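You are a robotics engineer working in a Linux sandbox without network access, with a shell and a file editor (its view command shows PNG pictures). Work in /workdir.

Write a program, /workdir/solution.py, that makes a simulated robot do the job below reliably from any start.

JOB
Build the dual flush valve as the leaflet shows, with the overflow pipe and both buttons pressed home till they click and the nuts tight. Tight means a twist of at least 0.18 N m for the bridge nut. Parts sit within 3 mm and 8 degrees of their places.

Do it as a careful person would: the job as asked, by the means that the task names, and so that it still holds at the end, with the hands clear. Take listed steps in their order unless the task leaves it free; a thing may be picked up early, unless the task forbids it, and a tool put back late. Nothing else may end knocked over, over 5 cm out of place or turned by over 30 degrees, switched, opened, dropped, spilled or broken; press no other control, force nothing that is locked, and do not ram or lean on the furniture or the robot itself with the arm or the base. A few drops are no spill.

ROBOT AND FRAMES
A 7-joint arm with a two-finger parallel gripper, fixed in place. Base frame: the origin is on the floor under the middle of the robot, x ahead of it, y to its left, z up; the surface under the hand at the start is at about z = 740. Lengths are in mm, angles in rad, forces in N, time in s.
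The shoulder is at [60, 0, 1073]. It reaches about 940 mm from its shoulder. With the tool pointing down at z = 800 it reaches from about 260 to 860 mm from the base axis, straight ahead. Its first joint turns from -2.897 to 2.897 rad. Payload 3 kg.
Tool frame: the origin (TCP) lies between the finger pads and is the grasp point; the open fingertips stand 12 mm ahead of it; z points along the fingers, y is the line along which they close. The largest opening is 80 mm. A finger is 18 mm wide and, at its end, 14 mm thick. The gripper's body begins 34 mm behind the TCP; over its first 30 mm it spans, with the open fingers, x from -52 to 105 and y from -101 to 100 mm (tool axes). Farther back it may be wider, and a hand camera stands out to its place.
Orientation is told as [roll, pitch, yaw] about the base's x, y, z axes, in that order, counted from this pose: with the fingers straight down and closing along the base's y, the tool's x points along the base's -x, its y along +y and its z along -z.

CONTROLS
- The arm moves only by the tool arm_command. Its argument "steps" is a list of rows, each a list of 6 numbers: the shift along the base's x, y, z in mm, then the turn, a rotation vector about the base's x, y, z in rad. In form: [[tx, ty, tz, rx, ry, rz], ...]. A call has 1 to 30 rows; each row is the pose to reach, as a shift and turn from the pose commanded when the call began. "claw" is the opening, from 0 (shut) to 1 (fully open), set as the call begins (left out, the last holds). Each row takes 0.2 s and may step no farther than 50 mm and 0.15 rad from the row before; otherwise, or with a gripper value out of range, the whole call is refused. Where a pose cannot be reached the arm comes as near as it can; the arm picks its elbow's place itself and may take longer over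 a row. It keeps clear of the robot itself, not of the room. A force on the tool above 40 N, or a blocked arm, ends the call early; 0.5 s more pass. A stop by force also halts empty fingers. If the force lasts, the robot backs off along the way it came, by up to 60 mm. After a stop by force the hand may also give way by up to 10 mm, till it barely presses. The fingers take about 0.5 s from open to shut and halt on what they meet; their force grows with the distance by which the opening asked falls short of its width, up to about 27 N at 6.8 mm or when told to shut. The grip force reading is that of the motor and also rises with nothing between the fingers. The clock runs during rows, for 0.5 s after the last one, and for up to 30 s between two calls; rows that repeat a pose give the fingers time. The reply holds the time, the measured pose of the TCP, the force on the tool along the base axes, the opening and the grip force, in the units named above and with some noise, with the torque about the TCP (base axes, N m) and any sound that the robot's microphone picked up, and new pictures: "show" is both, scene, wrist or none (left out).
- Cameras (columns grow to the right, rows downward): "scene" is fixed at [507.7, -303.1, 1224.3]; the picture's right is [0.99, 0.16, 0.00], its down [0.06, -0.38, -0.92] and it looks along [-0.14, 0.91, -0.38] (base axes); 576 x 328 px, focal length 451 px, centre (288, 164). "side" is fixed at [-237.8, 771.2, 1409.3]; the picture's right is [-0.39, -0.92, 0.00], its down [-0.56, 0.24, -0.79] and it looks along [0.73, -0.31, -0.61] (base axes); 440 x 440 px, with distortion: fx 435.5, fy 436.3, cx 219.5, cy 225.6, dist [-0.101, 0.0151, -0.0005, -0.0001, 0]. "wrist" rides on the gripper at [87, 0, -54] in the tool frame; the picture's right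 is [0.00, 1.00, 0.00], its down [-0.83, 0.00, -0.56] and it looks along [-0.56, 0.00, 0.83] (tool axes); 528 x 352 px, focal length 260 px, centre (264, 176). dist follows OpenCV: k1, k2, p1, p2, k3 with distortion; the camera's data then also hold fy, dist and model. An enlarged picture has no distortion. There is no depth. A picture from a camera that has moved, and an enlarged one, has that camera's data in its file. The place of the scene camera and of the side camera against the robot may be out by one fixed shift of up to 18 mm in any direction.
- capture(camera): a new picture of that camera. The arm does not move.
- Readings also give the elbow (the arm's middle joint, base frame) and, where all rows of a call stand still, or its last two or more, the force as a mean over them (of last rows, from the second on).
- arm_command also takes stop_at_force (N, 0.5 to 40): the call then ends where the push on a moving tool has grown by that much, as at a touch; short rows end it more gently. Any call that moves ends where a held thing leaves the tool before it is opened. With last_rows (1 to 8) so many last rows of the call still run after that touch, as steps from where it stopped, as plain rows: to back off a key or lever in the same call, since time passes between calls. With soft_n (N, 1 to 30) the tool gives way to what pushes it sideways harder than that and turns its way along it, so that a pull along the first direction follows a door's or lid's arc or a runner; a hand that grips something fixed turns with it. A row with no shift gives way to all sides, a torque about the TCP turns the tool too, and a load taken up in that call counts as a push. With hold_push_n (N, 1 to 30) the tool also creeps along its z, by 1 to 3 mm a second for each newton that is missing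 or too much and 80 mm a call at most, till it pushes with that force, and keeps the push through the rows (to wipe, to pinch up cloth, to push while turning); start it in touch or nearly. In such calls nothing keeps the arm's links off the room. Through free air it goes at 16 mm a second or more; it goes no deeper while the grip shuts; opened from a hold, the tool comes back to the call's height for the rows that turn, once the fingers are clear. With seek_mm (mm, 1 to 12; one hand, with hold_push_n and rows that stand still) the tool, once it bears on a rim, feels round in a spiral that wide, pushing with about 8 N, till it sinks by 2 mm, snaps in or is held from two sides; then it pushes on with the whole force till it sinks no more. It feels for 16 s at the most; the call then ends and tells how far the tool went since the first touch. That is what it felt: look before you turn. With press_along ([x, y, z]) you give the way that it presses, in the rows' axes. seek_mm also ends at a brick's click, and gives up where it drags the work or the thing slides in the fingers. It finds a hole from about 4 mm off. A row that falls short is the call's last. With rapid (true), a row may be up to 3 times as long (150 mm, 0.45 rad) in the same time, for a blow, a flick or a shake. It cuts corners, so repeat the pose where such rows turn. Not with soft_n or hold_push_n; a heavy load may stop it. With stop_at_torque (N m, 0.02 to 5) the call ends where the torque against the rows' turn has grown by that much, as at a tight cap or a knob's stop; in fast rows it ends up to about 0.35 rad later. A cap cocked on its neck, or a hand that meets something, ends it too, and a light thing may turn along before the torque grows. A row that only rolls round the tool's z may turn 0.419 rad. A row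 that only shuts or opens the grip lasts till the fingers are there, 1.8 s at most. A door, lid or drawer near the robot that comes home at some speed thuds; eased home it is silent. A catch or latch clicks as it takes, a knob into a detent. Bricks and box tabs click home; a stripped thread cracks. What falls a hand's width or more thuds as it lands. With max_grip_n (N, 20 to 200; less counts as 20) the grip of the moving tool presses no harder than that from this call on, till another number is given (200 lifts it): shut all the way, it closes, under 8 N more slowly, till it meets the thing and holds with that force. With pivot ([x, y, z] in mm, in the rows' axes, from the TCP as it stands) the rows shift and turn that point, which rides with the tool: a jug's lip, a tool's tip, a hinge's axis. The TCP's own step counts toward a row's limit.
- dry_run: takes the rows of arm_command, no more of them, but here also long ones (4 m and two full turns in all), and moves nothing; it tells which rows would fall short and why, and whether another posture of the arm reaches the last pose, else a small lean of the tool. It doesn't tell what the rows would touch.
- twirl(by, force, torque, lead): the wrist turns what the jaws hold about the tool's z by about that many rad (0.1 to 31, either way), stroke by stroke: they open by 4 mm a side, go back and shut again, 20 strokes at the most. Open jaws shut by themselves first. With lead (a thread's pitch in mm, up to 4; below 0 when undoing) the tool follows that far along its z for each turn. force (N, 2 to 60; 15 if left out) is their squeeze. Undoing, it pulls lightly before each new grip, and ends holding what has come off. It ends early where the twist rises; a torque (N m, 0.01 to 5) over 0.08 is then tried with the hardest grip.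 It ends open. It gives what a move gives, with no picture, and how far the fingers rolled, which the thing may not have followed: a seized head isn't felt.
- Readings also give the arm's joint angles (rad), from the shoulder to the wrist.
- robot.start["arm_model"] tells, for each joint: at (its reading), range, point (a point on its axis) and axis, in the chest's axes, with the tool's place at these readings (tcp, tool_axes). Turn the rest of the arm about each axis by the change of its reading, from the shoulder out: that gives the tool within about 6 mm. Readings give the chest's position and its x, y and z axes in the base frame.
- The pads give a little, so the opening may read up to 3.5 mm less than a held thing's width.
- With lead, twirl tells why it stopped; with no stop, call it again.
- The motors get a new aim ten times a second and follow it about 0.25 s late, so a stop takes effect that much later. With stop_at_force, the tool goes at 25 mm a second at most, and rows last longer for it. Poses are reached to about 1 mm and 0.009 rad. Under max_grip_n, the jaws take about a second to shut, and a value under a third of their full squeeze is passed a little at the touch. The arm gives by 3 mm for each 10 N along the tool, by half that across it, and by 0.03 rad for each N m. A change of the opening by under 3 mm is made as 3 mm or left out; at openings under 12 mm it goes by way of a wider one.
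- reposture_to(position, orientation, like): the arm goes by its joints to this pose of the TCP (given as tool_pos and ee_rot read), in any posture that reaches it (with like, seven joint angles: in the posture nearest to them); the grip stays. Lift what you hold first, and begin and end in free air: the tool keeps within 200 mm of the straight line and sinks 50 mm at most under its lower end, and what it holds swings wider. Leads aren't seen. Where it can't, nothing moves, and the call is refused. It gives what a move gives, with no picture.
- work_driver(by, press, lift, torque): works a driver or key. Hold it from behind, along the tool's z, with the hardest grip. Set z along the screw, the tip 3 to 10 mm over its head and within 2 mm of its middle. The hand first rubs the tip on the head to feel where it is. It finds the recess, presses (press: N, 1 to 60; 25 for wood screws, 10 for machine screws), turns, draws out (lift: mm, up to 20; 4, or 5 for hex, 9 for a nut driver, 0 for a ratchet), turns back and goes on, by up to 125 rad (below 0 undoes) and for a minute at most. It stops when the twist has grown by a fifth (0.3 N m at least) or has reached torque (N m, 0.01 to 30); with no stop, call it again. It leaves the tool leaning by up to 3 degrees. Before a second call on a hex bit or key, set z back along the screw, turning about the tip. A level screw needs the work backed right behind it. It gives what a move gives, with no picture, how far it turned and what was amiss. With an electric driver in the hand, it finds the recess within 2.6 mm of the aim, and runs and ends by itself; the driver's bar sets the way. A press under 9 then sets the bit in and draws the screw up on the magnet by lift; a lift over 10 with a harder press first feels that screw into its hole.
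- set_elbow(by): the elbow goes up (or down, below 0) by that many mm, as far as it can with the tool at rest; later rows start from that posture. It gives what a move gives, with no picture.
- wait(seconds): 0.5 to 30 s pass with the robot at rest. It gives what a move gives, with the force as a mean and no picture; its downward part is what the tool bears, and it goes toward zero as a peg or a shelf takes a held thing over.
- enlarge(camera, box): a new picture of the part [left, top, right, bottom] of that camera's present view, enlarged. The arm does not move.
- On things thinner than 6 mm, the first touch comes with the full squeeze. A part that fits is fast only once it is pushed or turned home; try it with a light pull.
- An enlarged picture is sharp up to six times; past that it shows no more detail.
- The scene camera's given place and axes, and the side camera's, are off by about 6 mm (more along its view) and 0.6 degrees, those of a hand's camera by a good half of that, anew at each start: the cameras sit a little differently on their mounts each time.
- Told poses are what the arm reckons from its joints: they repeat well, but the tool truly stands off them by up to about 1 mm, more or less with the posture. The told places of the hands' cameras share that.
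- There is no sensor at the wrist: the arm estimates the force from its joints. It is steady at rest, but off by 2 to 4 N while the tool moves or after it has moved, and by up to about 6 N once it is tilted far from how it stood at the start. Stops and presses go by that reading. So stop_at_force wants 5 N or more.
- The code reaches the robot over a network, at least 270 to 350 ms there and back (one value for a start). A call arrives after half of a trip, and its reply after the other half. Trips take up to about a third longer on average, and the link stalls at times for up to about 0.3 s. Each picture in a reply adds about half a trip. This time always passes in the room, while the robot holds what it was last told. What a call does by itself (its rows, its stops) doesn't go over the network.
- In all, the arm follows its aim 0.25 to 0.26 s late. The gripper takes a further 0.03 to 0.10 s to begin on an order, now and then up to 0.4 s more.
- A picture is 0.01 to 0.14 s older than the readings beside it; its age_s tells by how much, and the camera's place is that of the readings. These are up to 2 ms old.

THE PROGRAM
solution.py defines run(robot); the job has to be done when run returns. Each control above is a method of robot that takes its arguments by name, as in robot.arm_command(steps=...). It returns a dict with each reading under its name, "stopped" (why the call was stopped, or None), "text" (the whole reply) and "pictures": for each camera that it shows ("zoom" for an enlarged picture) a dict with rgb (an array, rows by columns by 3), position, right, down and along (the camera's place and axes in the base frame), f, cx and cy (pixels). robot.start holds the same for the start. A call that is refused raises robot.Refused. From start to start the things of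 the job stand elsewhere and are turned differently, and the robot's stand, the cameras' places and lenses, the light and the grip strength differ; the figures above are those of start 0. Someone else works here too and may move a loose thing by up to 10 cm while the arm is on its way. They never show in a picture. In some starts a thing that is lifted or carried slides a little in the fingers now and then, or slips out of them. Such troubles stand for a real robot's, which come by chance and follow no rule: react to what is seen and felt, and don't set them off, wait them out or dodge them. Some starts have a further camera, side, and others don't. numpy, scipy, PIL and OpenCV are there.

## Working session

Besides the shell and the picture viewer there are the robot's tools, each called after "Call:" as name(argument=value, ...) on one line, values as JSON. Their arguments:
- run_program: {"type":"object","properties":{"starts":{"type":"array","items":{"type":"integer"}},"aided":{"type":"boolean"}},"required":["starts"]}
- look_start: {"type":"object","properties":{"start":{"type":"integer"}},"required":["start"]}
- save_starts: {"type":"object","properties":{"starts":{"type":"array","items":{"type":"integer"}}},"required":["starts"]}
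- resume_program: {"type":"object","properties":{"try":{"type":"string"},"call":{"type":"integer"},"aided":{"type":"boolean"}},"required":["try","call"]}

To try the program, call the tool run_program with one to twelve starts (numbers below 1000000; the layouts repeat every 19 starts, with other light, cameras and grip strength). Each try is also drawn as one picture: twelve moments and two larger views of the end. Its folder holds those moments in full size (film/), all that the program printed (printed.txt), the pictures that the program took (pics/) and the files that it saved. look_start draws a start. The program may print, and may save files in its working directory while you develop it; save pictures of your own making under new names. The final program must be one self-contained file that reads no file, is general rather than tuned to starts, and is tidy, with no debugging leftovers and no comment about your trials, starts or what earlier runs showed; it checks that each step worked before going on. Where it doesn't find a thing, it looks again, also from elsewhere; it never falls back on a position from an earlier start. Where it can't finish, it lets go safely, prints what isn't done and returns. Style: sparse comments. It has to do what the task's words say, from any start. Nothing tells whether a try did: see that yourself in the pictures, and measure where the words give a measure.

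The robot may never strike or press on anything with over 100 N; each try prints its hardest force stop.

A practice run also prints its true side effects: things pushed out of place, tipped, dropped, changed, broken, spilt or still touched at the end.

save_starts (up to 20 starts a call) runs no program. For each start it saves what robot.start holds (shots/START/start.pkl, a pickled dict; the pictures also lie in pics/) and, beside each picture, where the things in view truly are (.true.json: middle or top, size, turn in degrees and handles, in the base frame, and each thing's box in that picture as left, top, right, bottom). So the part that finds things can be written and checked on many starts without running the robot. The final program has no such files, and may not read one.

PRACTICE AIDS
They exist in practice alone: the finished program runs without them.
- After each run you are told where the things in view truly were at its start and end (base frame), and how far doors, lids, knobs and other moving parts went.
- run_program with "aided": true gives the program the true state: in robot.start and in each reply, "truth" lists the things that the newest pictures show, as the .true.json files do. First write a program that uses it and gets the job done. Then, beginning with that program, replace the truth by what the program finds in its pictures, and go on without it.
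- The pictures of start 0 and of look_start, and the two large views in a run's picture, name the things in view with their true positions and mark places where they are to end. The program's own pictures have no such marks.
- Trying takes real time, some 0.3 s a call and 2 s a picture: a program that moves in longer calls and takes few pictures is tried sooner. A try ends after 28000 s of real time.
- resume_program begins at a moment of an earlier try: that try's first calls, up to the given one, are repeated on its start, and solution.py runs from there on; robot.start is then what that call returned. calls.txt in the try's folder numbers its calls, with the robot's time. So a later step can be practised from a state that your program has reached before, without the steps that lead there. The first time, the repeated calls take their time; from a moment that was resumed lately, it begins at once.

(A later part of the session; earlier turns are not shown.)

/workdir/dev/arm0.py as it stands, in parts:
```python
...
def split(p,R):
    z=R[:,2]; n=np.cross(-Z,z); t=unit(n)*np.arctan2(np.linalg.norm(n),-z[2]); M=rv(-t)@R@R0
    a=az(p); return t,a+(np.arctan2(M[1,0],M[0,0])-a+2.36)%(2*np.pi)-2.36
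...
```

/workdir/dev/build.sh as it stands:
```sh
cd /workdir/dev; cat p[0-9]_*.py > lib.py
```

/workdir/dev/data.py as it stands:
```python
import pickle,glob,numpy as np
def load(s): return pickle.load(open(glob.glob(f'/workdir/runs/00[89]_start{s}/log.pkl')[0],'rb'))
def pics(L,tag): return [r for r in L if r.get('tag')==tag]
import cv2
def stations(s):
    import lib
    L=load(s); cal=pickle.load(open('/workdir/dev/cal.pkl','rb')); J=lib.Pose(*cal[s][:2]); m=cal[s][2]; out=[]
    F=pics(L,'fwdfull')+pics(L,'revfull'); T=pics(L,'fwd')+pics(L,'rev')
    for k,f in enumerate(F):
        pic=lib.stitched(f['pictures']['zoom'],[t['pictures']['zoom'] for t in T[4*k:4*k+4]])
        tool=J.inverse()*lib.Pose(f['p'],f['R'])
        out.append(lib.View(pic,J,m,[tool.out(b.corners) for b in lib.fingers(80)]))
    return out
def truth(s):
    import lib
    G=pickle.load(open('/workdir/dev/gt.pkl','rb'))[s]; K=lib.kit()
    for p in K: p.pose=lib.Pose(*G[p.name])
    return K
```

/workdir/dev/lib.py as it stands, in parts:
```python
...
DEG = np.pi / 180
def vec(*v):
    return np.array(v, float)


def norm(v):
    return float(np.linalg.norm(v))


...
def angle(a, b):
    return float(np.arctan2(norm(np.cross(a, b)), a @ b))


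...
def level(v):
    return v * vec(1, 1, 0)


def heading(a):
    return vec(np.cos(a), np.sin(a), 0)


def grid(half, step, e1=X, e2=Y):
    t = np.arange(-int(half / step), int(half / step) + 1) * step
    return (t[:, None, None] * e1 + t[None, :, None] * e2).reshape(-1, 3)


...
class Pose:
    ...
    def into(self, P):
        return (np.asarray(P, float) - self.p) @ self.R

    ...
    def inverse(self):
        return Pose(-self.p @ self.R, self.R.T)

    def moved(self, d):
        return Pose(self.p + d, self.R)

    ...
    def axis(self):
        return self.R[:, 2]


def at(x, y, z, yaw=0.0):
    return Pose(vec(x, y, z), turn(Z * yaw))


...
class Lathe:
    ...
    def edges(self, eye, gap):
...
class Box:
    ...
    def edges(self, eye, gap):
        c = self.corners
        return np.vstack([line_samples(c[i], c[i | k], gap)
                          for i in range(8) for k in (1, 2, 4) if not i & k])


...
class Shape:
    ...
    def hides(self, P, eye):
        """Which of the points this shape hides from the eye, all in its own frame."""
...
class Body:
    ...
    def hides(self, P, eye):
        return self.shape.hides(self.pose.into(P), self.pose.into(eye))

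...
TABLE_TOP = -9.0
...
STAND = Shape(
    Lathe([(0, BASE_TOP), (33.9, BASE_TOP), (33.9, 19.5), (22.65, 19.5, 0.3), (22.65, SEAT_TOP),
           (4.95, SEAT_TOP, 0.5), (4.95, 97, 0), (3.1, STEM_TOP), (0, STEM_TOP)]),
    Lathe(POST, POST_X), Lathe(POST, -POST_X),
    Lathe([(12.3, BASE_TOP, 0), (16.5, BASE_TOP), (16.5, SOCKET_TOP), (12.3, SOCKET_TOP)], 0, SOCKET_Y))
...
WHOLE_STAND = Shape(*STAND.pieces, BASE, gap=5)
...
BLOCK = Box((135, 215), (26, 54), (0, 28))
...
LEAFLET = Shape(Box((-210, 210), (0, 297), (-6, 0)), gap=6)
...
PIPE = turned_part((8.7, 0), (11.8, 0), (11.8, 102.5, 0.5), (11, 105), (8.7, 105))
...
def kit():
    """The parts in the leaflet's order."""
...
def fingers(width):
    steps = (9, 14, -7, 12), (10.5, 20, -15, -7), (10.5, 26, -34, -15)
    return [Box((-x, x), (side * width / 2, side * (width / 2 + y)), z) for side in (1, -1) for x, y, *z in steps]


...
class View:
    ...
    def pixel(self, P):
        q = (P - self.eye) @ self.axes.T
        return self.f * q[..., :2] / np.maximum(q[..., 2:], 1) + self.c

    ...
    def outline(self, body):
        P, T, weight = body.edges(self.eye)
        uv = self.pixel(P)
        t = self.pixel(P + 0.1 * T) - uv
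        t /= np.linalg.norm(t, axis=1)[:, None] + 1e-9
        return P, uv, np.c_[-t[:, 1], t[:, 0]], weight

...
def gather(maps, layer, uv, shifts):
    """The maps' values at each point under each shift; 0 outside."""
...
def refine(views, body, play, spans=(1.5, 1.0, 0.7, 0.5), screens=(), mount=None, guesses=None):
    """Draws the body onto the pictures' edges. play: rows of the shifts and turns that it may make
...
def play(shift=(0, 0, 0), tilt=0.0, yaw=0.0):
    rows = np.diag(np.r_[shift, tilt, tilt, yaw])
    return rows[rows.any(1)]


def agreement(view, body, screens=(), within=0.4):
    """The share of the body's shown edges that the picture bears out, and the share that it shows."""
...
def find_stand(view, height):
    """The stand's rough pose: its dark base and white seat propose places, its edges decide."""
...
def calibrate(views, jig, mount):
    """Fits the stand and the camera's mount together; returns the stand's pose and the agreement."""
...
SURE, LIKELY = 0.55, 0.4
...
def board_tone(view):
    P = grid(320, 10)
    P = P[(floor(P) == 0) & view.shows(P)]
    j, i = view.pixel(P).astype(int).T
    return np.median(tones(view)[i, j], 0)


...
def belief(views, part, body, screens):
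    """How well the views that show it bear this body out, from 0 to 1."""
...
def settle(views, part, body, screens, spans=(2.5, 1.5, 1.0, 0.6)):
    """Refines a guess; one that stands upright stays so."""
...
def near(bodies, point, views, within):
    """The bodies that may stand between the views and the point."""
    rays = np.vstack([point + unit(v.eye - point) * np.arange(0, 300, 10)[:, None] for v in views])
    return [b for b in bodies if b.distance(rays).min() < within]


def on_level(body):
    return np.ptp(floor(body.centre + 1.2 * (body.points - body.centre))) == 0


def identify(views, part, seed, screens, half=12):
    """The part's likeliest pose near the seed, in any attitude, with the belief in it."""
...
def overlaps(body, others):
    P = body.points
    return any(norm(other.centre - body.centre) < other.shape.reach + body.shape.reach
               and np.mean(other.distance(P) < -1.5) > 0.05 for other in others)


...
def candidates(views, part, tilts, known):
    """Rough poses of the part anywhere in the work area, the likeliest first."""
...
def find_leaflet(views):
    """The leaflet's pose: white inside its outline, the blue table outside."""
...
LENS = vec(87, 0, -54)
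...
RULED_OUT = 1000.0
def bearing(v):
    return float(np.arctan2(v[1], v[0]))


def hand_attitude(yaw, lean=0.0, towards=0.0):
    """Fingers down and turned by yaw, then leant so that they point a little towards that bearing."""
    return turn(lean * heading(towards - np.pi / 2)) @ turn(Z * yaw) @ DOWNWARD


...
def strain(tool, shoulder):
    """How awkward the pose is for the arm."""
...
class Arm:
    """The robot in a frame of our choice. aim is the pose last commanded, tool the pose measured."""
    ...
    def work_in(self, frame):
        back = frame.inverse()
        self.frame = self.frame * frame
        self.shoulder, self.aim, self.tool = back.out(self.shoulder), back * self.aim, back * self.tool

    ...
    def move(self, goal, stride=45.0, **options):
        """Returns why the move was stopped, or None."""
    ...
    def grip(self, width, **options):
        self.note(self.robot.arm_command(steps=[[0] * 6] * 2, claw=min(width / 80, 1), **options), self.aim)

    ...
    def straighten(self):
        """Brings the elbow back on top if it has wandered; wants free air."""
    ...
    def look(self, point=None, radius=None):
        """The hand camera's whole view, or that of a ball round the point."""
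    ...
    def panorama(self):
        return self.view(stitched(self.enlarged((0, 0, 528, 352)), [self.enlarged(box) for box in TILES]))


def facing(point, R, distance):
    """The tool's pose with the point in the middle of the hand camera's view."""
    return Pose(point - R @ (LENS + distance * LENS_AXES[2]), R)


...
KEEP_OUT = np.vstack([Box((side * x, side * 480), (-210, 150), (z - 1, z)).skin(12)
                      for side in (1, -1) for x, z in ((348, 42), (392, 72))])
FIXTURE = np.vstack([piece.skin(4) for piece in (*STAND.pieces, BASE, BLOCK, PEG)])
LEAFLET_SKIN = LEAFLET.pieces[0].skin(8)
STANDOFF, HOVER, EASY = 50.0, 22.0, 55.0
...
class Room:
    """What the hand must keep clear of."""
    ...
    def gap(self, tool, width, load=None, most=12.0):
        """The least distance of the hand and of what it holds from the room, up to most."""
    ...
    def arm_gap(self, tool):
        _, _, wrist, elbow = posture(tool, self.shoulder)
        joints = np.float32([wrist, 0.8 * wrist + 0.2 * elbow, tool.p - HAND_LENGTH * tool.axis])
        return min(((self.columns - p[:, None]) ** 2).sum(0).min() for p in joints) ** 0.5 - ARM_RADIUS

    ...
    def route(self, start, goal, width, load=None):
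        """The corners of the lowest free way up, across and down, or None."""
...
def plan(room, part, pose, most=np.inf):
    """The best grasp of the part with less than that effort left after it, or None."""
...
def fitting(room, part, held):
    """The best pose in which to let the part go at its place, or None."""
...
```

```bash
cd /workdir/dev; cat p5_plan.py; cat g0.py
```

```text
# ---------------------------------------------------------------- planning

HAND = [Box((-25, 25), (-102, 102), (-64, -34)), Box((-32, 32), (-102, 102), (-100, -64)),
        Box((-53, -25), (-20, 20), (-88, -35)), Box((68, 106), (-15, 15), (-78, -35)),
        Box((25, 76), (-9, 9), (-96, -56)), Box((-46, 46), (-46, 46), (-230, -100))]
HAND_SKIN = np.vstack([box.skin(14) for box in HAND[:4]])
PALM, ARM_RADIUS = 34.0, 62.0
# Room left for whatever stands beside the board.
KEEP_OUT = np.vstack([Box((side * x, side * 480), (-210, 150), (z - 1, z)).skin(12)
                      for side in (1, -1) for x, z in ((348, 42), (392, 72))])
FIXTURE = np.vstack([piece.skin(4) for piece in (*STAND.pieces, BASE, BLOCK, PEG)])
LEAFLET_SKIN = LEAFLET.pieces[0].skin(8)
STANDOFF, HOVER, EASY = 50.0, 22.0, 55.0
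SPOTS = np.array([(x, y, 0.0) for x in range(-280, 281, 20) for y in range(-150, 51, 20)])


@cache
def finger_skin(width):
    return np.vstack([box.skin(4) for box in fingers(width)[::3]] + [box.corners for box in fingers(width)])


@cache
def hand_bounds(width):
    boxes = fingers(width)[:3] + HAND
    return np.array([[box.lo, box.hi] for box in boxes], np.float32).transpose(1, 2, 0)[..., None]


def height(P):
    return float((P[:, 2] - floor(P)).min())


class Room:
    """What the hand must keep clear of."""

    def __init__(self, shoulder, *clouds):
        self.shoulder, self.points = shoulder, np.vstack(clouds)
        self.columns = np.ascontiguousarray(self.points.T, np.float32)

    def gap(self, tool, width, load=None, most=12.0):
        """The least distance of the hand and of what it holds from the room, up to most."""
        P = tool.R.T.astype(np.float32) @ (self.columns - tool.p[:, None].astype(np.float32))
        gap = most
        if load is not None:
            close = np.abs(P - load.centre[:, None].astype(np.float32)).max(0) < load.shape.reach + most
            gap = load.distance(P[:, close].T).min(initial=gap)
        x, y, z = P[0], np.abs(P[1], out=P[1]), P[2]
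        body = (z < most - PALM) & (y < 102 + most) & ((abs(x) < 53 + most) | (abs(x - 53) < 53 + most) & (y < 30))
        P = P[:, body | (z < 12 + most) & (abs(x) < 11 + most) & (y < width / 2 + 26 + most)]
        lo, hi = hand_bounds(round(width))
        d = np.maximum(lo - P[:, None], P[:, None] - hi)
        return float((np.sqrt((np.maximum(d, 0) ** 2).sum(0)) + np.minimum(d.max(0), 0)).min(initial=gap))

    def arm_gap(self, tool):
        _, _, wrist, elbow = posture(tool, self.shoulder)
        joints = np.float32([wrist, 0.8 * wrist + 0.2 * elbow, tool.p - HAND_LENGTH * tool.axis])
        return min(((self.columns - p[:, None]) ** 2).sum(0).min() for p in joints) ** 0.5 - ARM_RADIUS

    def cost(self, poses, width, least=1.8, enough=np.inf):
        """How tight and how awkward these poses are; the reckoning ends early at enough."""
        cost = strain(poses[0], self.shoulder) + 0.5 * angle(poses[0].axis, -Z) / DEG
        gap = min(8.0, height(poses[0].out(HAND_SKIN)) - 0.5)

        def total():
            return cost + 90 / max(gap, least) + barrier(least - gap)

        for pose in poses:
            if total() >= enough:
                return total()
            gap = self.gap(pose, width, most=gap)
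        far = strain(poses[-1], self.shoulder)
        return total() + (far if far > RULED_OUT else 0) + barrier(-self.arm_gap(poses[0]) / 3)

    def route(self, start, goal, width, load=None):
        """The corners of the lowest free way up, across and down, or None."""
        for lift in range(0, 300, 15):
            z = max(start.p[2], goal.p[2]) + lift
            a, b = (pose.moved(Z * (z - pose.p[2])) for pose in (start, goal))
            way = course(a, b, self.shoulder, 14, 0.1)
            margin = 14 if lift else max(6, min(self.gap(pose, width, load, 15) for pose in (start, goal)) - 1)
            if all(self.gap(pose, width, load, margin) >= margin and height(pose.out(HAND_SKIN)) > 20
                   for pose in way[::5] + way):
                return [a, b, goal]
        return None


@dataclass
class Grasp:
    tool: Pose
    girth: float
    width: float
    cost: float

    @property
    def before(self):
        return self.tool.moved(-STANDOFF * self.tool.axis)


# A hold is told by: spin about the part's axis, pitch against it, skew, height on the part,
# shift across and between the pads, and the spare opening. A pitch of None takes the part by its ends.
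HOLD_PLAY = vec(4 * DEG, 3 * DEG, 3 * DEG, 2, 1.2, 0.7, 1)


def holds(part, pose):
    low, high = part.band
    spins = np.arange(0, 360, 10) * DEG + bearing(pose.R[2]) if part.shape.round else (0, np.pi)
    heights = np.arange(max((low + high) / 2, high - 11), low + 2, -max(8, (high - low) / 4))
    for size in range(0, 181, 5):
        for pitch, z, spin in product({size, -size}, heights if size else [part.grip - 3], spins):
            yield False, vec(spin, pitch * DEG, 0, z, 0, 0, 14)
    if part.shape is ROD:
        for spin, pitch in product(spins, (0, np.pi)):
            yield True, vec(spin, pitch, 0, part.shape.middle[2], 0, 0, 14)


def judge(room, part, pose, by_ends, hold, enough, most):
    """The grasp for that hold, with the cost of taking it and of what is then left to do."""
    spin, pitch, skew, z, across, between, spare = hold
    R = pose.R @ turn(Z * spin) @ DOWNWARD @ turn(Y * pitch if not by_ends else X * np.pi / 2 * np.cos(pitch))
    R = R @ turn(Z * skew)
    roll, girth = abs(R[2, 1]), part.shape.hi[2] if by_ends else part.girth
    if R[2, 2] > -0.6 or roll > 0.42 or abs(skew) > 9 * DEG or not 5 <= spare <= 14:
        return None
    centre = pose.out(part.shape.middle if by_ends else Z * z)
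    width = girth + round(spare)
    tool = Pose(centre + R @ vec(across, between, -3), R)
    cost = 20 * roll + 2 * abs(skew) / DEG + 3 * abs(between) + abs(across) + 0.1 * max(0, part.grip - z)
    left = 0 if may_fit(part, tool.inverse() * pose) else 50
    if left >= most or cost + left + 16 + 0.5 * angle(tool.axis, -Z) / DEG >= enough:
        return None
    tool = tool.moved(Z * max(0.0, 1.9 - min(height(tool.out(finger_skin(w))) for w in (width, girth))))
    left = effort(part, tool.inverse() * pose, girth)
    if left >= most:
        return None
    line = centre + grid(2, 1, R[:, 0], R[:, 2])[::3] if by_ends else pose.out(np.outer(np.arange(*part.band) + 0.5, Z))
    x, _, z = tool.into(line).T
    covered = ((abs(x) < 7) & (z > -5) & (z < 10.5)).sum()
    own = Room(room.shoulder, pose.out(part.shape.points)).gap(tool, width, most=6)
    cost += left + 60 / np.clip(covered, 1, 12) + barrier(5 - covered) + 12 / max(own, 1) + barrier(1.2 - own)
    way = [tool.moved(d) for d in (0 * Z, 15 * Z, 35 * Z, -20 * tool.axis, -STANDOFF * tool.axis)]
    return Grasp(tool, girth, width, cost + room.cost(way, width, enough=enough - cost))


def plan(room, part, pose, most=np.inf):
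    """The best grasp of the part with less than that effort left after it, or None."""
    found = []
    for by_ends, hold in holds(part, pose):
        best = found[0][0].cost if found else np.inf
        grasp = judge(room, part, pose, by_ends, hold, best if best < EASY else np.inf, most)
        if grasp is not None:
            found = sorted(found + [(grasp, by_ends, hold)], key=lambda f: f[0].cost)[:12]
    chance = np.random.default_rng(0)
    for k, (grasp, by_ends, hold) in enumerate(found if found and found[0][0].cost >= EASY else ()):
        for size in np.linspace(1.5, 0.3, 150):
            trial = hold + size * HOLD_PLAY * chance.normal(size=7) * (chance.random(7) < 0.5)
            trial[6] = min(trial[6], 14) if grasp.cost < RULED_OUT else chance.uniform(5, 14)
            better = judge(room, part, pose, by_ends, trial, grasp.cost, most)
            if better is not None and better.cost < grasp.cost:
                grasp, hold = better, trial
        found[k] = grasp, by_ends, hold
    for grasp in sorted((f[0] for f in found), key=lambda g: g.cost):
        held = grasp.tool.inverse() * pose
        if grasp.cost < RULED_OUT and (most > 1 or fitting(room, part, held)):
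            return grasp
    return None


def may_fit(part, held):
    """Whether the part can go to its place as it is held; held is its pose in the tool's frame."""
    return angle(held.axis, -Z) < DEG * {ROD: 52, NUT: 4, PIPE: 11, BRIDGE: 11}.get(part.shape, 21)


def fitting(room, part, held):
    """The best pose in which to let the part go at its place, or None."""
    best = RULED_OUT, None
    for spin in np.arange(0, 360, 6 if part.shape.round else 180) * DEG if may_fit(part, held) else ():
        tool = part.place * at(0, 0, 0, spin) * held.inverse()
        if not part.place.p[:2].any():
            tip = tool.into(Z * part.tip)[2] - 11 * np.sin(angle(tool.axis, -Z))
            tool = tool.moved(Z * max(0, 4 - PALM - tip) / -tool.axis[2])
        rise = part.tip + HOVER - (tool * held).p[2]
        cost = room.cost([tool.moved(Z * z) for z in np.linspace(0, rise, 4)], part.girth + 8, 1.0, best[0])
        best = min(best, (cost, tool), key=lambda option: option[0])
    return best[1]


def release(part, held, girth, lying):
    """How to hold the tool over level ground so that the part, let go, comes to rest upright or lying.
    Returns the tool's pose and the angle that the part has left to fall, or None."""
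    squat = part.shape.hi[2] < part.girth
    slack = DEG * (14 if lying else 26 if part.shape is NUT else 34 if squat else 8 if part.shape is not ROD else 1)
    axis = DOWNWARD @ held.axis
    fault = swing(axis, unit(level(axis)) if lying else Z)
    for left in np.arange(max(0, norm(fault) - 48 * DEG), min(slack, norm(fault)) + 1e-6, 3 * DEG):
        R = turn(fault - unit(fault) * left) @ DOWNWARD
        load = Body(part.shape, Pose(0 * Z, R) * held)
        tool = Pose(-Z * load.points[:, 2].min() - level(load.centre), R)
        if tool.out(finger_skin(girth + 8))[:, 2].min() > 1 and tool.out(HAND_SKIN)[:, 2].min() > 4:
            return tool, left
    return None


def effort(part, held, girth):
    """What is still to do with the part held so, in the units of Room.cost."""
    if may_fit(part, held):
        return 0.0
    upright = part.shape is not ROD and release(part, held, girth, False)
    if upright:
        return 50 + upright[1] / DEG
    if part.shape.round and part.shape is not SEAL and release(part, held, girth, True):
        return 80 if part.shape is ROD else 150
    return np.inf


def open_spots(room, radius):
    """Places on the board with the most room round them, in easy reach."""
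    things = room.points[room.points[:, 2] > 2, :2]
    free = np.array([np.hypot(*(things - spot[:2]).T).min() for spot in SPOTS])
    merit = np.minimum(free, 110) - 0.3 * abs(np.hypot(*(SPOTS - room.shoulder)[:, :2].T) - 590)
    spots = []
    for k in np.argsort(-merit):
        if free[k] > radius + 15 and all(norm(SPOTS[k] - spot) > 70 for spot in spots):
            spots.append(SPOTS[k])
    return spots[:6]


def setting_down(room, part, held, girth, aside=False):
    """The tool's pose for setting the part down so that it can be taken better, and where it will rest."""
    for lying in (False, True) if part.shape is not ROD or aside else (True,):
        way = release(part, held, girth, lying)
        if way is None:
            continue
        poses = [at(*spot, yaw) * way[0] for spot in open_spots(room, part.shape.reach)
                 for yaw in np.arange(0, 360, 30) * DEG]
        costs = [room.cost([pose, pose.moved(Z * 40)], girth + 8, 1.0) + 0.2 * k for k, pose in enumerate(poses)]
        best, found = (np.inf, None), 0
        for k in np.argsort(costs)[:20]:
            if costs[k] > RULED_OUT or found > 3 * lying:
                break
            load = poses[k] * held
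            R = turn(swing(load.axis, unit(level(load.axis)) if lying else Z)) @ load.R
            rest = centred(part.shape, resting(part.shape, R, load.out(part.shape.middle)[None])[0], R).pose
            grasp = plan(room, part, rest, 79 if lying and part.shape is not ROD else 1)
            if grasp is not None:
                found += 1
                best = min(best, (grasp.cost + costs[k], (poses[k], rest)), key=lambda option: option[0])
        if found:
            return best[1]
    return None
from lib import *
from data import *
import time,sys
cal=pickle.load(open('cal.pkl','rb')); LF=pickle.load(open('leaf.pkl','rb'))
for s in map(int,sys.argv[1:]):
    K=truth(s); sh=Pose(*cal[s][:2]).into([60,0,1073]); leaf=Pose(*LF[s]).moved(3*Z); t0=time.time(); line=[]
    for p in K:
        room=Room(sh,FIXTURE,KEEP_OUT[(KEEP_OUT[:,0]<0)|(KEEP_OUT[:,1]<45)],leaf.out(LEAFLET_SKIN),*[q.body.points for q in K if q is not p]); txt=p.name.split()[0][0]+p.name.split()[-1][:3]+':'; pose=p.pose
        if pose.axis[2]>.999 and p.shape is not SEAL: pose=Pose(vec(*pose.p[:2],0 if pose.p[2]>-4 else -9),pose.R)
        for n in range(4):
            g=plan(room,p,pose)
            if not g: txt+='FAIL'; break
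            held=g.tool.inverse()*pose; sl=angle(held.axis,-Z)
            txt+='[l%.0f p%.0f g%.0f c%.0f%s]'%(angle(g.tool.axis,-Z)/DEG,sl/DEG,room.gap(g.tool,g.width),g.cost,' ax'*(g.girth!=p.girth)) if sl>.05 or g.cost>45 or txt[-1]!=':' else ''
            if fitting(room,p,held): break
            r=setting_down(room,p,held,g.girth)
            if not r: txt+='NOSET'; break
            tool,pose=r
            txt+='>(%.0f,%.0f l%.0f t%.0f)'%(*pose.p[:2],angle(tool.axis,-Z)/DEG,angle((tool*held).axis,Z)/DEG)
        p.pose=p.place
        if txt[-1]!=':': line.append(txt)
    print('%2d'%s,'%2.0fs'%(time.time()-t0),*line,flush=True)
```

View /workdir/start0/pics/000_scene.png

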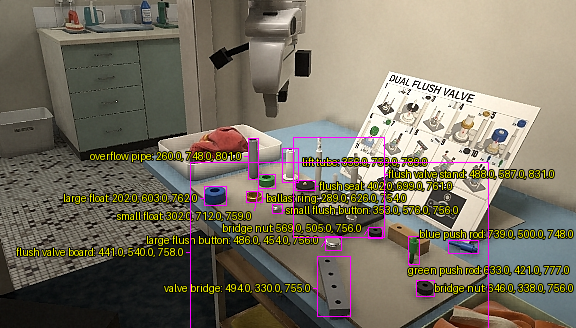

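```bash
cd /workdir; cat solution.py; cat dev/data.py; cat dev/d1.py; ls runs; python3 tab.py 3 0; ls dev
```

```text
import sys; sys.path.insert(0,'/workdir/dev')
from arm0 import *
D=np.radians
def run(robot):
    a=Arm(robot)
    T={}
    for t in robot.start['truth']: T[(t['name'],tuple(t['centre']))]=t
    b=[t for t in T.values() if t['name']=='flush seal'][0]; yaw=D(b['yaw']); RS=rv(Z*yaw)
    S=np.array(b['centre'])-RS@[-140,30.4,12]
    a.log[0]['S']=S; a.log[0]['yaw']=yaw
    h=unit((a.p-SH)*[1,1,0]); p=SH*[1,1,0]+h*460+Z*1130
    for dy in (0,):
        a.go(p,tool(az(p)+dy)); a.snap([0,0,528,352],tag='first')
    def tiles(tag):
        a.snap([0,0,528,352],tag=tag+'full')
        for box in ([0,0,264,176],[264,0,528,176],[0,110,264,286],[264,110,528,286]): a.snap(box,tag=tag)
    for x in (-170,170):
        R=tool(yaw+D(90)); p=S+RS@[x,-250,330]-R@CAM
        a.go(p,R); tiles('fwd')
    for dy,lean,dist in ((-60,0,300),(-15,15,330),(30,-10,260),(75,0,340),(120,15,280),(165,20,270)):
        P=S+Z*85; R=tool(az(S)+D(dy),D(lean),az(S)); p=a.aim(P,R,dist)
        if not reach(p,R): R=tool(az(S)+D(dy),D(lean+10),az(S)); p=a.aim(P,R,dist)
        if p[2]<960: p=a.aim(P,R,dist+(960-p[2])*1.3)
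        a.go(p,R); a.zoom(P,80,tag='cal')
    for x in (-200,0,200):
        P=S+RS@[x,130,390]; y=min(yaw+D(260),az(P)+D(185)); R=tool(y,D(20),az(P)); p=P-R@CAM
        if not reach(p,R): print('unreach',ik(p,R))
        a.go(p,R); tiles('rev')
    for t in sorted(T.values(),key=lambda t:az(np.array(t['centre']))):
        if 'flush valve' in t['name'] or 'towel' in t['name']: continue
        P=np.array(t['centre']); rad=max(t['size'])*0.55+18
        for dy in (-35,35):
            for row,k in ((0,1),(.15,1),(.25,.6),(.3,.3)):
                R=tool(az(P)+D(dy*k)); al=R@(unit(np.array([0,row,1.]))@CAX)
                p=a.aim(P,R,(945+54-P[2])/-al[2],row)
                if reach(p,R): break
            a.go(p,R); a.zoom(P,rad,tag='close',thing=t)
    a.save()
import pickle,glob,numpy as np
def load(s): return pickle.load(open(glob.glob(f'/workdir/runs/00[89]_start{s}/log.pkl')[0],'rb'))
def pics(L,tag): return [r for r in L if r.get('tag')==tag]
import cv2
def stations(s):
    import lib
    L=load(s); cal=pickle.load(open('/workdir/dev/cal.pkl','rb')); J=lib.Pose(*cal[s][:2]); m=cal[s][2]; out=[]
    F=pics(L,'fwdfull')+pics(L,'revfull'); T=pics(L,'fwd')+pics(L,'rev')
    for k,f in enumerate(F):
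        pic=lib.stitched(f['pictures']['zoom'],[t['pictures']['zoom'] for t in T[4*k:4*k+4]])
        tool=J.inverse()*lib.Pose(f['p'],f['R'])
        out.append(lib.View(pic,J,m,[tool.out(b.corners) for b in lib.fingers(80)]))
    return out
def truth(s):
    import lib
    G=pickle.load(open('/workdir/dev/gt.pkl','rb'))[s]; K=lib.kit()
    for p in K: p.pose=lib.Pose(*G[p.name])
    return K
from lib import *
from data import *
import time,sys
for s in map(int,sys.argv[1:]):
    V=stations(s); T=truth(s); K=kit()
    for v in V: v.white=board_tone(v)
    O=at(0,0,0); known=[Body(WHOLE_STAND,O),Body(Shape(BLOCK),O),Body(LEAFLET,Pose(*pickle.load(open('leaf.pkl','rb'))[s]).moved(3*Z))]
    t=time.time(); line=[]; order = "green", "blue", "gold", "black", "grey", "white", "chrome"
    for p in sorted(K, key=lambda p: (order.index(p.colour), -p.shape.reach)):
        same=[q for q in T if q.shape.reach==p.shape.reach and q.colour==p.colour]
        txt=p.name.split()[0][0]+p.name.split()[-1][:3]
        for tilts in (0,),(35,90):
            C=candidates(V,p,tilts,known)
            hit=[[q for q in same if norm(q.body.centre-b.centre)<12] for _,b in C]
            txt+=':'+','.join('%.0f%s'%(100*c[0],'+' if h else '') for c,h in zip(C[:3],hit))
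            g=[h[0] for h in hit if h]
            if g and (g[0].pose.axis[2]>.9 or tilts[0]): break
        g=g[0] if g else same[0]; T.remove(g); known.append(g.body)
        line.append(txt+('*' if g.pose.axis[2]<.99 else ''))
    print('%2d'%s,'%2.0fs'%(time.time()-t),*line,flush=True)
002_start1
003_start0
005_start0
006_start0
006_start1
007_start0
008_start0
008_start1
008_start2
008_start3
008_start4
008_start5
008_start6
008_start7
008_start8
008_start9
009_start10
009_start11
009_start12
009_start13
009_start14
009_start15
009_start16
009_start17
009_start18
start 3 [424.5, 45.7, 1010.6] 3 stand [558. 516.] r759 -45.0 749.0 n 13
     ring(-165,-189 r585) Brod(238,-89 r721) nut(-103,-110 r653) nut(199,66 r857) Grod(-51,-191 r568) Lfl(-202,-121 r660) Lbt(258,5 r817) tube(76,-108 r659) pipe(-274,-46 r753) Sfl(-238,40 r826) Sbt(-103,-201 r562) br(192,-147 r651 y-177)
start 0 [385.2, 406.4, 1046.1] 3 stand [488. 587.] r763 -45.0 749.0 n 15
     ring(-168,-113 r689) Brod(239,115 r892 z-1 T90) nut(115,0 r760) nut(287,-64 r729) Grod(219,-14 r760) Lfl(-213,-190 r635) Lbt(92,-95 r665) tube(-214,28 r838) pipe(-275,-47 r791) Sfl(-219,-43 r773) Sbt(-87,-103 r675) br(185,-177 r594 y-32)
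__pycache__
arm0.py
base0.py
build.sh
c1.py
cal.pkl
d0.py
d1.py
data.py
g0.py
g1.py
gt.pkl
gt.py
leaf.pkl
lib.py
m1.py
m2.py
m3.py
m4.py
m5.py
measure.py
mont.py
p0_head.py
p1_shapes.py
p2_vision.py
p3_find.py
p4_arm.py
p5_plan.py
par.sh
stand.pkl
t0.py
t1.py
v0.py
```

```bash
cd /workdir/dev; cat > /tmp/sh.py <<'E'
import sys; sys.path.insert(0,'/workdir/dev')
from lib import *
from data import *
cal=pickle.load(open('cal.pkl','rb')); LF=pickle.load(open('leaf.pkl','rb'))
for s in range(19):
    J=Pose(*cal[s][:2]); sh=J.into([60,0,1073]); L=load(s)
    print(s, sh.round(0), 'yaw',round(bearing(J.R[:,0])/DEG), 'az',round(bearing(J.p-vec(60,0,0))/DEG), 'z',J.p[2].round(1),'leaf',np.round(LF[s][0]), round(bearing(LF[s][1][:,0])/DEG))
L=load(0); print(L[0].keys()); print(L[0]['arm_model']['point'] if 'arm_model' in L[0] else '')
print(L[1].get('text'))
E
python3 /tmp/sh.py; cat arm0.py | head -80; cat /workdir/runs/008_start0/calls.txt | head
```

```text
0 [ 111. -706.  324.] yaw -45 az 54 z 748.8 leaf [ 30. 163.  -7.] -5
1 [ 264. -555.  324.] yaw -45 az 70 z 748.7 leaf [ 58. 180.  -7.] 11
2 [  63. -706.  323.] yaw -45 az 50 z 749.5 leaf [-38. 158.  -7.] -6
3 [  11. -705.  324.] yaw -45 az 46 z 748.8 leaf [-59. 170.  -7.] 6
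4 [  13. -656.  324.] yaw -45 az 46 z 748.9 leaf [-58. 129.  -7.] 2
5 [ -38. -656.  323.] yaw -45 az 42 z 749.6 leaf [-70. 165.  -7.] -13
6 [ 113. -705.  324.] yaw -45 az 54 z 748.9 leaf [-24. 146.  -7.] -9
7 [  20. -637.  325.] yaw -90 az 2 z 748.2 leaf [ 14. 122.  -7.] 1
8 [ 110. -605.  324.] yaw -45 az 55 z 748.8 leaf [ 76. 143.  -7.] 2
9 [  64. -706.  324.] yaw -45 az 50 z 749.2 leaf [ 90. 156.  -7.] 9
10 [ 113. -656.  325.] yaw -45 az 55 z 748.2 leaf [ 78. 119.  -7.] 2
11 [ 109. -706.  324.] yaw -45 az 54 z 748.9 leaf [-38. 158.  -7.] 2
12 [ 113. -654.  324.] yaw -45 az 55 z 749.0 leaf [  5. 172.  -7.] 12
13 [ 166. -655.  324.] yaw -45 az 59 z 749.0 leaf [-63. 152.  -7.] -6
14 [  13. -656.  324.] yaw -45 az 46 z 749.0 leaf [ 16. 174.  -7.] 2
15 [  64. -656.  325.] yaw -45 az 50 z 748.0 leaf [-27. 178.  -7.] 6
16 [  14. -554.  325.] yaw -45 az 46 z 748.2 leaf [ 53. 139.  -7.] 2
17 [ 164. -605.  324.] yaw -45 az 60 z 748.5 leaf [  0. 172.  -7.] -8
18 [ 161. -605.  325.] yaw -45 az 60 z 748.1 leaf [ 68. 176.  -7.] 4
dict_keys(['stopped', 'text', 't', 'tool_pos', 'ee_rot', 'contact_force', 'ft_torque', 'width', 'finger_force', 'joint angles', 'elbow', 'chest position', 'chest axes', 'truth', 'pictures', 'arm_model', 'S', 'yaw'])
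[[60.0, 0.0, 0.0], [60.0, 0.0, 0.0], [49.3, -13.1, 315.5], [100.8, 51.2, 320.0], [330.0, 337.7, 179.9], [330.0, 337.7, 179.9], [385.0, 406.4, 72.9]]
t: 2.1
tool_pos: [346.6, 359.2, 1130.3]
ee_rot: [0.002, -0.002, 0.897]
contact_force: [-1.4, 0.6, -0.8]
ft_torque: [-0.03, 0.01, 0.0]
width: 80.0
finger_force: 0.0
joint angles: [0.934, -0.307, -0.033, 2.248, -0.009, 1.197, 0.007]
elbow: [52.2, -14.8, 1399.1]
joints allow a turn about the tool's z of: [2.094, -3.84]
chest position: [-0.1, -0.0, 1072.9]
chest axes: [[1.0, 0.0, 0.0], [0.0, 1.0, 0.0], [0.0, 0.0, 1.0]]
import numpy as np, pickle
from scipy.spatial.transform import Rotation as Rot
R0=np.diag([-1.,1,-1]); Z=np.array([0,0,1.]); SH=np.array([60,0,1073.])
CAM=np.array([87,0,-54.]); CAX=np.array([[0,1,0],[-.8274,0,-.5617],[-.5617,0,.8274]])
def rv(w): return Rot.from_rotvec(w).as_matrix()
def unit(v): return v/max(np.linalg.norm(v),1e-9)
def rot_of(e): return Rot.from_euler('xyz',e).as_matrix()@R0
def eul(R): return Rot.from_matrix(R@R0.T).as_euler('xyz')
def tool(yaw,lean=0,towards=None):
    t=yaw if towards is None else towards
    return rv(lean*np.array([np.sin(t),-np.cos(t),0]))@rv(Z*yaw)@R0
def az(p): return np.arctan2(p[1]-SH[1],p[0]-SH[0])
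def ik(p,R):
    z=R[:,2]; d=p-207*z-SH; h=unit(d*[1,1,0]); a5=unit(h-0.6*Z); 
    for i in range(25):
        side=np.cross(Z,h); n=np.cross(a5,z); q6=np.arctan2(np.linalg.norm(n),a5@z)
        u=unit(a5-(a5@z)*z)
        w=d-88*u; h=unit(w*[1,1,0]); D=np.linalg.norm(w); Dc=np.clip(D,150,719)
        el=np.arcsin(w[2]/D); aw=np.arccos((392.8**2+Dc**2-326.6**2)/(2*392.8*Dc)); e5=el-aw-.2116
        a5=unit(a5+np.cos(e5)*h+np.sin(e5)*Z)
    sh=np.arccos((326.6**2+Dc**2-392.8**2)/(2*326.6*Dc)); q2=np.pi/2-el-sh-.2554; q4=np.pi/2-e5-q2
    side=np.cross(Z,h); q5=np.arctan2(np.cross(side,n)@a5,side@n); q7=np.arctan2(u@R[:,1],-u@R[:,0])
    if q7>2.36: q7-=2*np.pi
    return np.array([np.arctan2(h[1],h[0]),q2,0,q4,q5,q6,q7]),D
def reach(p,R):
    q,D=ik(p,R); return D<700 and q[5]>.2 and abs(q[4])<1.3 and -3.45<q[6]<1.85 and q[3]<2.8
def split(p,R):
    z=R[:,2]; n=np.cross(-Z,z); t=unit(n)*np.arctan2(np.linalg.norm(n),-z[2]); M=rv(-t)@R@R0
    a=az(p); return t,a+(np.arctan2(M[1,0],M[0,0])-a+2.36)%(2*np.pi)-2.36
class Arm:
    def __init__(s,robot):
        s.r=robot; s.log=[]; s.truth={}; s.take(robot.start)
    def take(s,r):
        s.last=r; s.p=np.array(r['tool_pos']); s.R=rot_of(r['ee_rot']); s.q=np.array(r['joint angles']); s.log.append(dict(r))
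        if r.get('stopped') or 'out of reach' in r['text']: print('!!',len(s.log),r.get('stopped'),r.get('out of reach, approached as far as the arm can'))
        return r
    def go(s,p,R=None,step=45,**kw):
        R=s.R if R is None else R; p=np.array(p,float)
        t0,y0=split(s.p,s.R); t1,y1=split(p,R); p0,Rs=s.p,s.R
        n=max(1,int(np.ceil(max(np.linalg.norm(p-p0)/step,np.hypot(y1-y0,np.linalg.norm(t1-t0))/0.135))))
        P=[(p0+(p-p0)*f,rv(t0+(t1-t0)*f)@rv(Z*(y0+(y1-y0)*f))@R0) for f in np.arange(1,n+1)/n]
        for i in range(0,n,20):
            ch=P[i:i+20]
            r=s.take(s.r.arm_command(steps=[list(np.r_[a-p0,Rot.from_matrix(b@Rs.T).as_rotvec()]) for a,b in ch],**kw)); p0,Rs=ch[-1]
        return r
    def snap(s,box,cam='wrist',**tag):
        r=dict(s.r.enlarge(camera=cam,box=[int(b) for b in box])); r.update(p=s.p,R=s.R,cam=cam,width=s.last['width'],**tag); s.log.append(r); return r
    def zoom(s,P,rad,cam='wrist',**tag):
        if cam=='wrist':
            q=CAX@((np.array(P)-s.p)@s.R-CAM); f,cx,cy,W,H=260,264,176,528,352
        else:
            m=s.r.start['pictures'][cam]; d=np.array(P)-m['position']; q=np.array([d@m['right'],d@m['down'],d@m['along']]); f,cx,cy=m['f'],m['cx'],m['cy'];H,W=m['rgb'].shape[:2]
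        u,v=f*q[0]/q[2]+cx,f*q[1]/q[2]+cy; h=np.clip(f*rad/q[2],H/12,H/2); w=h*W/H
        u=np.clip(u,w,W-w);v=np.clip(v,h,H-h)
        return s.snap([u-w,v-h,u+w,v+h],cam,**tag)
    def aim(s,P,R,dist,row=0):
        al=R@(unit(np.array([0,row,1.]))@CAX); return np.array(P)-al*dist-R@CAM
    def save(s): pickle.dump(s.log,open('log.pkl','wb'))
1 2.1 s arm_command
2 2.5 s enlarge
3 4.7 s arm_command
4 5.0 s enlarge
5 5.5 s enlarge
6 6.1 s enlarge
7 6.6 s enlarge
8 7.1 s enlarge
9 9.8 s arm_command
10 10.1 s enlarge
```

```bash
cd /workdir/dev; cat > p6_job.py <<'E'


# ---------------------------------------------------------------- the job

TABLE_HEIGHT = 740.0
# Round the stand, for calibration: yaw and lean in degrees, distance.
ORBIT = (-60, 0, 300), (-15, 15, 330), (30, -10, 260), (75, 0, 340), (120, 15, 280), (165, 20, 270)
# Over the board, for the survey: the camera's place, yaw and lean in degrees.
STATIONS = ([(vec(x, -220, 330), 90, -10) for x in (-220, 0, 220)]
            + [(vec(x, 100, 390), 260, 20) for x in (200, 0, -200)])
SEARCH_ORDER = "green", "blue", "gold", "black", "grey", "white", "chrome"
ORIGIN = at(0, 0, 0)


class Trouble(Exception):
    pass


class Scene:
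    """Where things are, and the looking that finds it out."""

    def __init__(self, arm):
        self.arm, self.parts = arm, kit()
        self.fixed = [Body(WHOLE_STAND, ORIGIN), Body(Shape(BLOCK), ORIGIN)]
        self.fixed_points = None

    def bodies(self, without=None):
        return self.fixed + [part.body for part in self.parts if part.pose is not None and part is not without]

    def room(self, without=None):
        return Room(self.arm.shoulder, self.fixed_points, *[b.points for b in self.bodies(without)[len(self.fixed):]])

    def travel(self, goal, carried=None, held=None):
        arm = self.arm
        load = Body(carried.shape, held) if carried else None
        way = self.room(carried).route(arm.aim, goal, arm.width, load)
        if way is None:
            raise Trouble("there is no free way")
        for pose in way:
            if norm(pose.p - arm.aim.p) + 100 * norm(pose.R - arm.aim.R) > 0.5 and arm.move(pose):
                raise Trouble(f"the arm stopped on its way: {arm.reply['stopped']}")

    def find_jig(self):
        arm = self.arm
        ahead = bearing(arm.tool.p - arm.shoulder)
        for swivel, yaw in product(vec(0, -35, 35) * DEG, vec(0, -50, 50, -100, 100) * DEG):
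            spot = level(arm.shoulder) + 460 * heading(ahead + swivel) + (TABLE_HEIGHT + 390) * Z
            arm.move(Pose(spot, hand_attitude(ahead + swivel + yaw)))
            score, jig = find_stand(arm.look(), TABLE_HEIGHT - TABLE_TOP)
            if score > 0.35:
                arm.mount[:] = 0
                jig, score = calibrate(self.orbit(jig.out(85 * Z)), jig, arm.mount)
                if score > LIKELY:
                    arm.work_in(jig)
                    self.fixed_points = np.vstack([FIXTURE, KEEP_OUT])
                    return
        raise Trouble("the valve stand is nowhere to be seen")

    def orbit(self, point):
        arm, views = self.arm, []
        out = bearing(point - arm.shoulder)
        for yaw, lean, distance in ORBIT:
            for more in range(0, 31, 10):
                R = hand_attitude(out + yaw * DEG, (lean + more) * DEG, out)
                pose = facing(point, R, distance)
                pose = facing(point, R, distance + 1.3 * max(0, point[2] + 125 - pose.p[2]))
                if strain(pose, arm.shoulder) < RULED_OUT:
                    arm.move(pose)
                    views.append(arm.look(point, 80))
                    break
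        return views

    def overview(self):
        arm, views = self.arm, []
        for spot, yaw, lean in STATIONS:
            out = bearing(spot - arm.shoulder)
            R = hand_attitude(min(yaw * DEG, out + 185 * DEG), lean * DEG, out)
            poses = [Pose(spot - R @ LENS + shift * heading(out), R) for shift in sorted(range(-150, 151, 15), key=abs)]
            self.travel(next((pose for pose in poses if strain(pose, arm.shoulder) < RULED_OUT), poses[0]))
            arm.straighten()
            views.append(arm.panorama())
            views[-1].white = board_tone(views[-1])
        arm.white = np.median([view.white for view in views], 0) * [1, 1, np.nan]
        return views

    def survey(self):
        """Looks the whole board over and finds every loose part that isn't where it was."""
        views = self.overview()
        if len(self.fixed) < 3:
            score, leaflet = find_leaflet(views)
            self.fixed.append(Body(LEAFLET, leaflet))
            self.fixed_points = np.vstack([FIXTURE, KEEP_OUT[~bare_table(views, KEEP_OUT)], leaflet.out(LEAFLET_SKIN)])
        loose = [part for part in self.parts if not part.fitted]
        for part in loose:
            if part.pose is not None and settle(views, part, part.body, self.screens(part, views))[0] < LIKELY:
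                part.pose = None
        loose.sort(key=lambda part: (SEARCH_ORDER.index(part.colour), -part.shape.reach))
        for tilts in (0,), (35, 90):
            for part in loose:
                if part.pose is None:
                    self.search(part, views, tilts)

    def screens(self, part, views):
        return near(self.bodies(part), part.body.centre, views, part.shape.reach)

    def search(self, part, views, tilts):
        known = self.bodies()
        for _, seed in candidates(views, part, tilts, known):
            score, body = identify(views, part, seed, known)
            if score < 0.2:
                continue
            if score < SURE or body.pose.axis[2] < 0.9999 or not on_level(body):
                score, body = identify(self.close_ups(body, part), part, body, known)
            if score > SURE and not overlaps(body, known):
                part.pose = body.pose
                return

    def vantages(self, body, part, count):
        """Poses from which the body shows well, from different sides."""
        shoulder, room, centre = self.arm.shoulder, self.room(), body.centre
        out = bearing(centre - shoulder)
        options = []
        for yaw in np.arange(-105, 176, 35) * DEG:
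            poses = [facing(centre, hand_attitude(out + yaw, lean * DEG, out), distance)
                     for distance in (240, 300, 380) for lean in (0, 12, -12, 24)]
            costs = [strain(pose, shoulder) + 0.8 * k for k, pose in enumerate(poses)]
            for k in np.argsort(costs):
                pose = poses[k]
                if costs[k] < RULED_OUT and room.gap(pose, 80, most=25) >= 25 and room.arm_gap(pose) > 10:
                    eye = pose.out(LENS)
                    P = body.edges(eye)[0][::3]
                    hidden = np.any([b.hides(P, eye) for b in self.bodies(part)], 0).mean()
                    options.append((costs[k] + 60 * hidden, yaw, pose))
                    break
        chosen = []
        while options and len(chosen) < count:
            _, yaw, pose = min(options, key=lambda option: option[0])
            chosen.append(pose)
            options = [option for option in options if abs(option[1] - yaw) > 50 * DEG]
        return chosen

    def close_ups(self, body, part, count=2):
        views = []
        for pose in self.vantages(body, part, count):
            self.travel(pose)
            views.append(self.arm.look(body.centre, body.shape.reach + 22))
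        return views

    def locate(self, part):
        """Brings the part's pose up to date, looking everywhere if it has gone."""
        for _ in range(3):
            if part.pose is not None:
                score, body = identify(self.close_ups(part.body, part), part, part.body, self.bodies(part))
                part.pose = body.pose if score > SURE else None
            if part.pose is not None:
                return
            self.survey()
        raise Trouble(f"the {part.name} is nowhere to be seen")


def bare_table(views, P):
    """Under which of the points some view shows the table and nothing on it."""
    bare = np.zeros(len(P), bool)
    patches = level(P)[:, None] + TABLE_TOP * Z + grid(24, 12)
    for view in views:
        hits = gather(view.cache["paper"], 1, view.pixel(patches.reshape(-1, 3)), np.zeros((1, 2)))
        bare |= hits.reshape(len(P), -1).mean(1) > 0.9
    return bare
E
cat > p7_work.py <<'E'


def play_in_hand(tool, across, between, along, pitch, roll):
    x, y, z = tool.R.T
    none = np.zeros(3)
    return np.array([np.r_[across * x, none], np.r_[between * y, none], np.r_[along * z, none],
                     np.r_[none, pitch * y], np.r_[none, roll * x]])


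class Fitter:
    def __init__(self, robot):
        self.robot, self.arm = robot, Arm(robot)
        self.scene = Scene(self.arm)

    def take(self, part, grasp):
        """Picks the part up; returns its pose in the tool's frame, or None."""
        arm, scene = self.arm, self.scene
        arm.grip(grasp.width)
        scene.travel(grasp.before)
        views = [arm.look(part.body.centre, part.shape.reach + 12)]
        screens = scene.screens(part, views)
        body = refine(views, part.body, play((2, 2, 0.05)), (2, 1.2, 0.7, 0.5), screens)
        if belief(views, part, body, screens) < LIKELY:
            return None
        tool = grasp.tool.moved(body.centre - part.body.centre)
        part.pose = body.pose
        arm.move(tool.moved(-20 * tool.axis))
        if not arm.move(tool, stop_at_force=8):
            arm.grip(0)
            if abs(arm.width - grasp.girth + 1) < 4:
                held = arm.tool.inverse() * part.pose
                arm.move(arm.aim.moved(35 * Z))
                return held.moved(-Y * held.out(part.shape.middle)[1])
            arm.grip(grasp.width)
        arm.move(grasp.before)
        return None

    def sight_held(self, part, held, view):
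        tool = self.arm.tool
        body = Body(part.shape, tool * held)
        screens = [Body(Shape(*fingers(self.arm.width)), tool)]
        body = refine([view], body, play_in_hand(tool, 1.5, 0.5, 1.0, 0.03, 0.02), (2, 1.2, 0.7, 0.4, 0.3), screens)
        return agreement(view, body, screens)[0], tool.inverse() * body.pose

    def guide(self, part):
        parts = self.scene.parts
        k = parts.index(part)
        return {2: parts[1], 3: parts[1], 4: parts[1], 9: parts[6], 10: parts[6], 11: parts[9], 12: parts[10]}.get(k)

    def put_on(self, part, held):
        arm, scene = self.arm, self.scene
        guide = self.guide(part)
        tool = fitting(scene.room(part), part, held)
        hover = tool.moved(Z * (part.tip + HOVER - (tool * held).p[2]))
        scene.travel(hover, part, held)
        tip = level(part.place.p) + Z * part.tip
        view = arm.look((arm.tool * held).p - 15 * Z, 75)
        score, held = self.sight_held(part, held, view)
        body = guide.body if guide else Body(STAND, ORIGIN)
        screens = [Body(part.shape, arm.tool * held)] + [p.body for p in scene.parts if p.fitted and p is not guide]
        seen = refine([view], body, play((1, 1, 0.2)), (2, 1.2, 0.7, 0.4), screens)
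        self.dbg(view, part, held, seen, score, agreement(view, seen, screens), seen.pose.p - body.pose.p)
        tool = fitting(scene.room(part), part, held).moved(seen.pose.p - body.pose.p if not guide else level(seen.pose.p - guide.place.p))
        above = tool.moved(Z * (part.tip + 4 - (tool * held).p[2]))
        arm.move(above)
        print('above err', (arm.tool.p - above.p).round(2))
        stopped = arm.move(tool, stop_at_force=10)
        print('down err', (arm.tool.p - tool.p).round(2), stopped)
        return held
E
cat > dbg.py <<'E'
"""Development wrapper: logs calls and saves overlays."""
import lib, pickle, time, cv2, numpy as np
from lib import *
np.set_printoptions(precision=2, suppress=True, linewidth=200)
class Spy:
    def __init__(s, robot): s.r=robot; s.start=robot.start; s.Refused=robot.Refused; s.n=0; s.loud=False; s.truth={}; s.t=0; s.take(robot.start)
    def take(s,r):
        s.t=r.get('t',s.t)
        for t in r.get('truth') or []: s.truth[t['name']]=t
    def __getattr__(s,name):
        def call(**kw):
            r=getattr(s.r,name)(**kw); s.n+=1; s.take(r)
            if name not in ('enlarge','capture','dry_run'):
                known=('t','tool_pos','ee_rot','contact_force','ft_torque','width','finger_force','joint angles','elbow','joints allow a turn about the tool\'s z of','chest position','chest axes')
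                extra=[l for l in r['text'].split('\n') if l.split(':')[0] not in known]
                if s.loud or extra and not all(e.startswith('mean force') for e in extra) or r.get('stopped'):
                    print('  #%d %s'%(s.n,name),{k:v for k,v in kw.items() if k!='steps'},'F',r['contact_force'],'w',r['width'],r['finger_force'],extra)
            return r
        return call
def overlay(view,bodies,name):
    im=cv2.resize(view.rgb[...,::-1].copy(),None,fx=1,fy=1)
    for b,col in zip(bodies,[(0,0,255),(0,255,0),(255,0,255),(0,255,255)]*9):
        for u,v in view.outline(b)[1]:
            if 0<=u<im.shape[1]-1 and 0<=v<im.shape[0]-1: im[int(round(v)),int(round(u))]=col
    cv2.imwrite(name,im)
def state(scene):
    a=scene.arm
    return dict(frame=(a.frame.p,a.frame.R),mount=a.mount.copy(),white=a.white,fixed=scene.fixed_points,leaf=(scene.fixed[2].pose.p,scene.fixed[2].pose.R),parts=[(None if p.pose is None else (p.pose.p,p.pose.R),p.fitted) for p in scene.parts])
def restore(scene,S):
    a=scene.arm; a.work_in(Pose(*S['frame'])); a.mount[:]=S['mount']; a.white=S['white']; scene.fixed_points=S['fixed']; scene.fixed.append(Body(LEAFLET,Pose(*S['leaf'])))
    for p,(pose,f) in zip(scene.parts,S['parts']): p.pose=pose and Pose(*pose); p.fitted=f
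def show(scene):
    for p in scene.parts: print('  ',p.name,None if p.pose is None else (p.body.centre.round(1),round(angle(p.pose.axis,Z)/DEG)))
E
cat > /workdir/solution.py <<'E'
import sys; sys.path.insert(0,'/workdir/dev')
from dbg import *
def run(robot):
    robot=Spy(robot); f=Fitter(robot); sc=f.scene; arm=f.arm
    t=time.time(); sc.find_jig(); print('jig',arm.frame.p,arm.mount,robot.n,time.time()-t)
    sc.survey(); show(sc); print('survey',robot.n,time.time()-t)
    pickle.dump(state(sc),open('state%d.pkl'%robot.n,'wb'))
    def dbg(view,part,held,seen,*a):
        print('held',held.p,held.axis,*a); overlay(view,[Body(part.shape,arm.tool*held),seen],'hover%d.png'%sc.parts.index(part))
    f.dbg=dbg
    for part in sc.parts[:6]:
        print('==',part.name,robot.n); robot.loud=False
        sc.locate(part); g=plan(sc.room(part),part,part.pose)
        print(part.pose.p,g.tool.p,g.tool.axis,g.cost)
        robot.loud=True
        held=f.take(part,g); print('held0',held.p,held.axis)
        held=f.put_on(part,held)
        if part.shape is PIPE:
            pickle.dump(state(sc),open('state%d.pkl'%robot.n,'wb'))
            arm.move(arm.aim.moved(-25*Z),stop_at_force=30); print(arm.tool.p)
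        arm.grip(g.width); arm.move(arm.aim.moved(40*Z)); part.pose=part.place; part.fitted=True
    pickle.dump(state(sc),open('state%d.pkl'%robot.n,'wb'))
E
sh build.sh; python3 -c "import lib"
```

```text
(no output)
```

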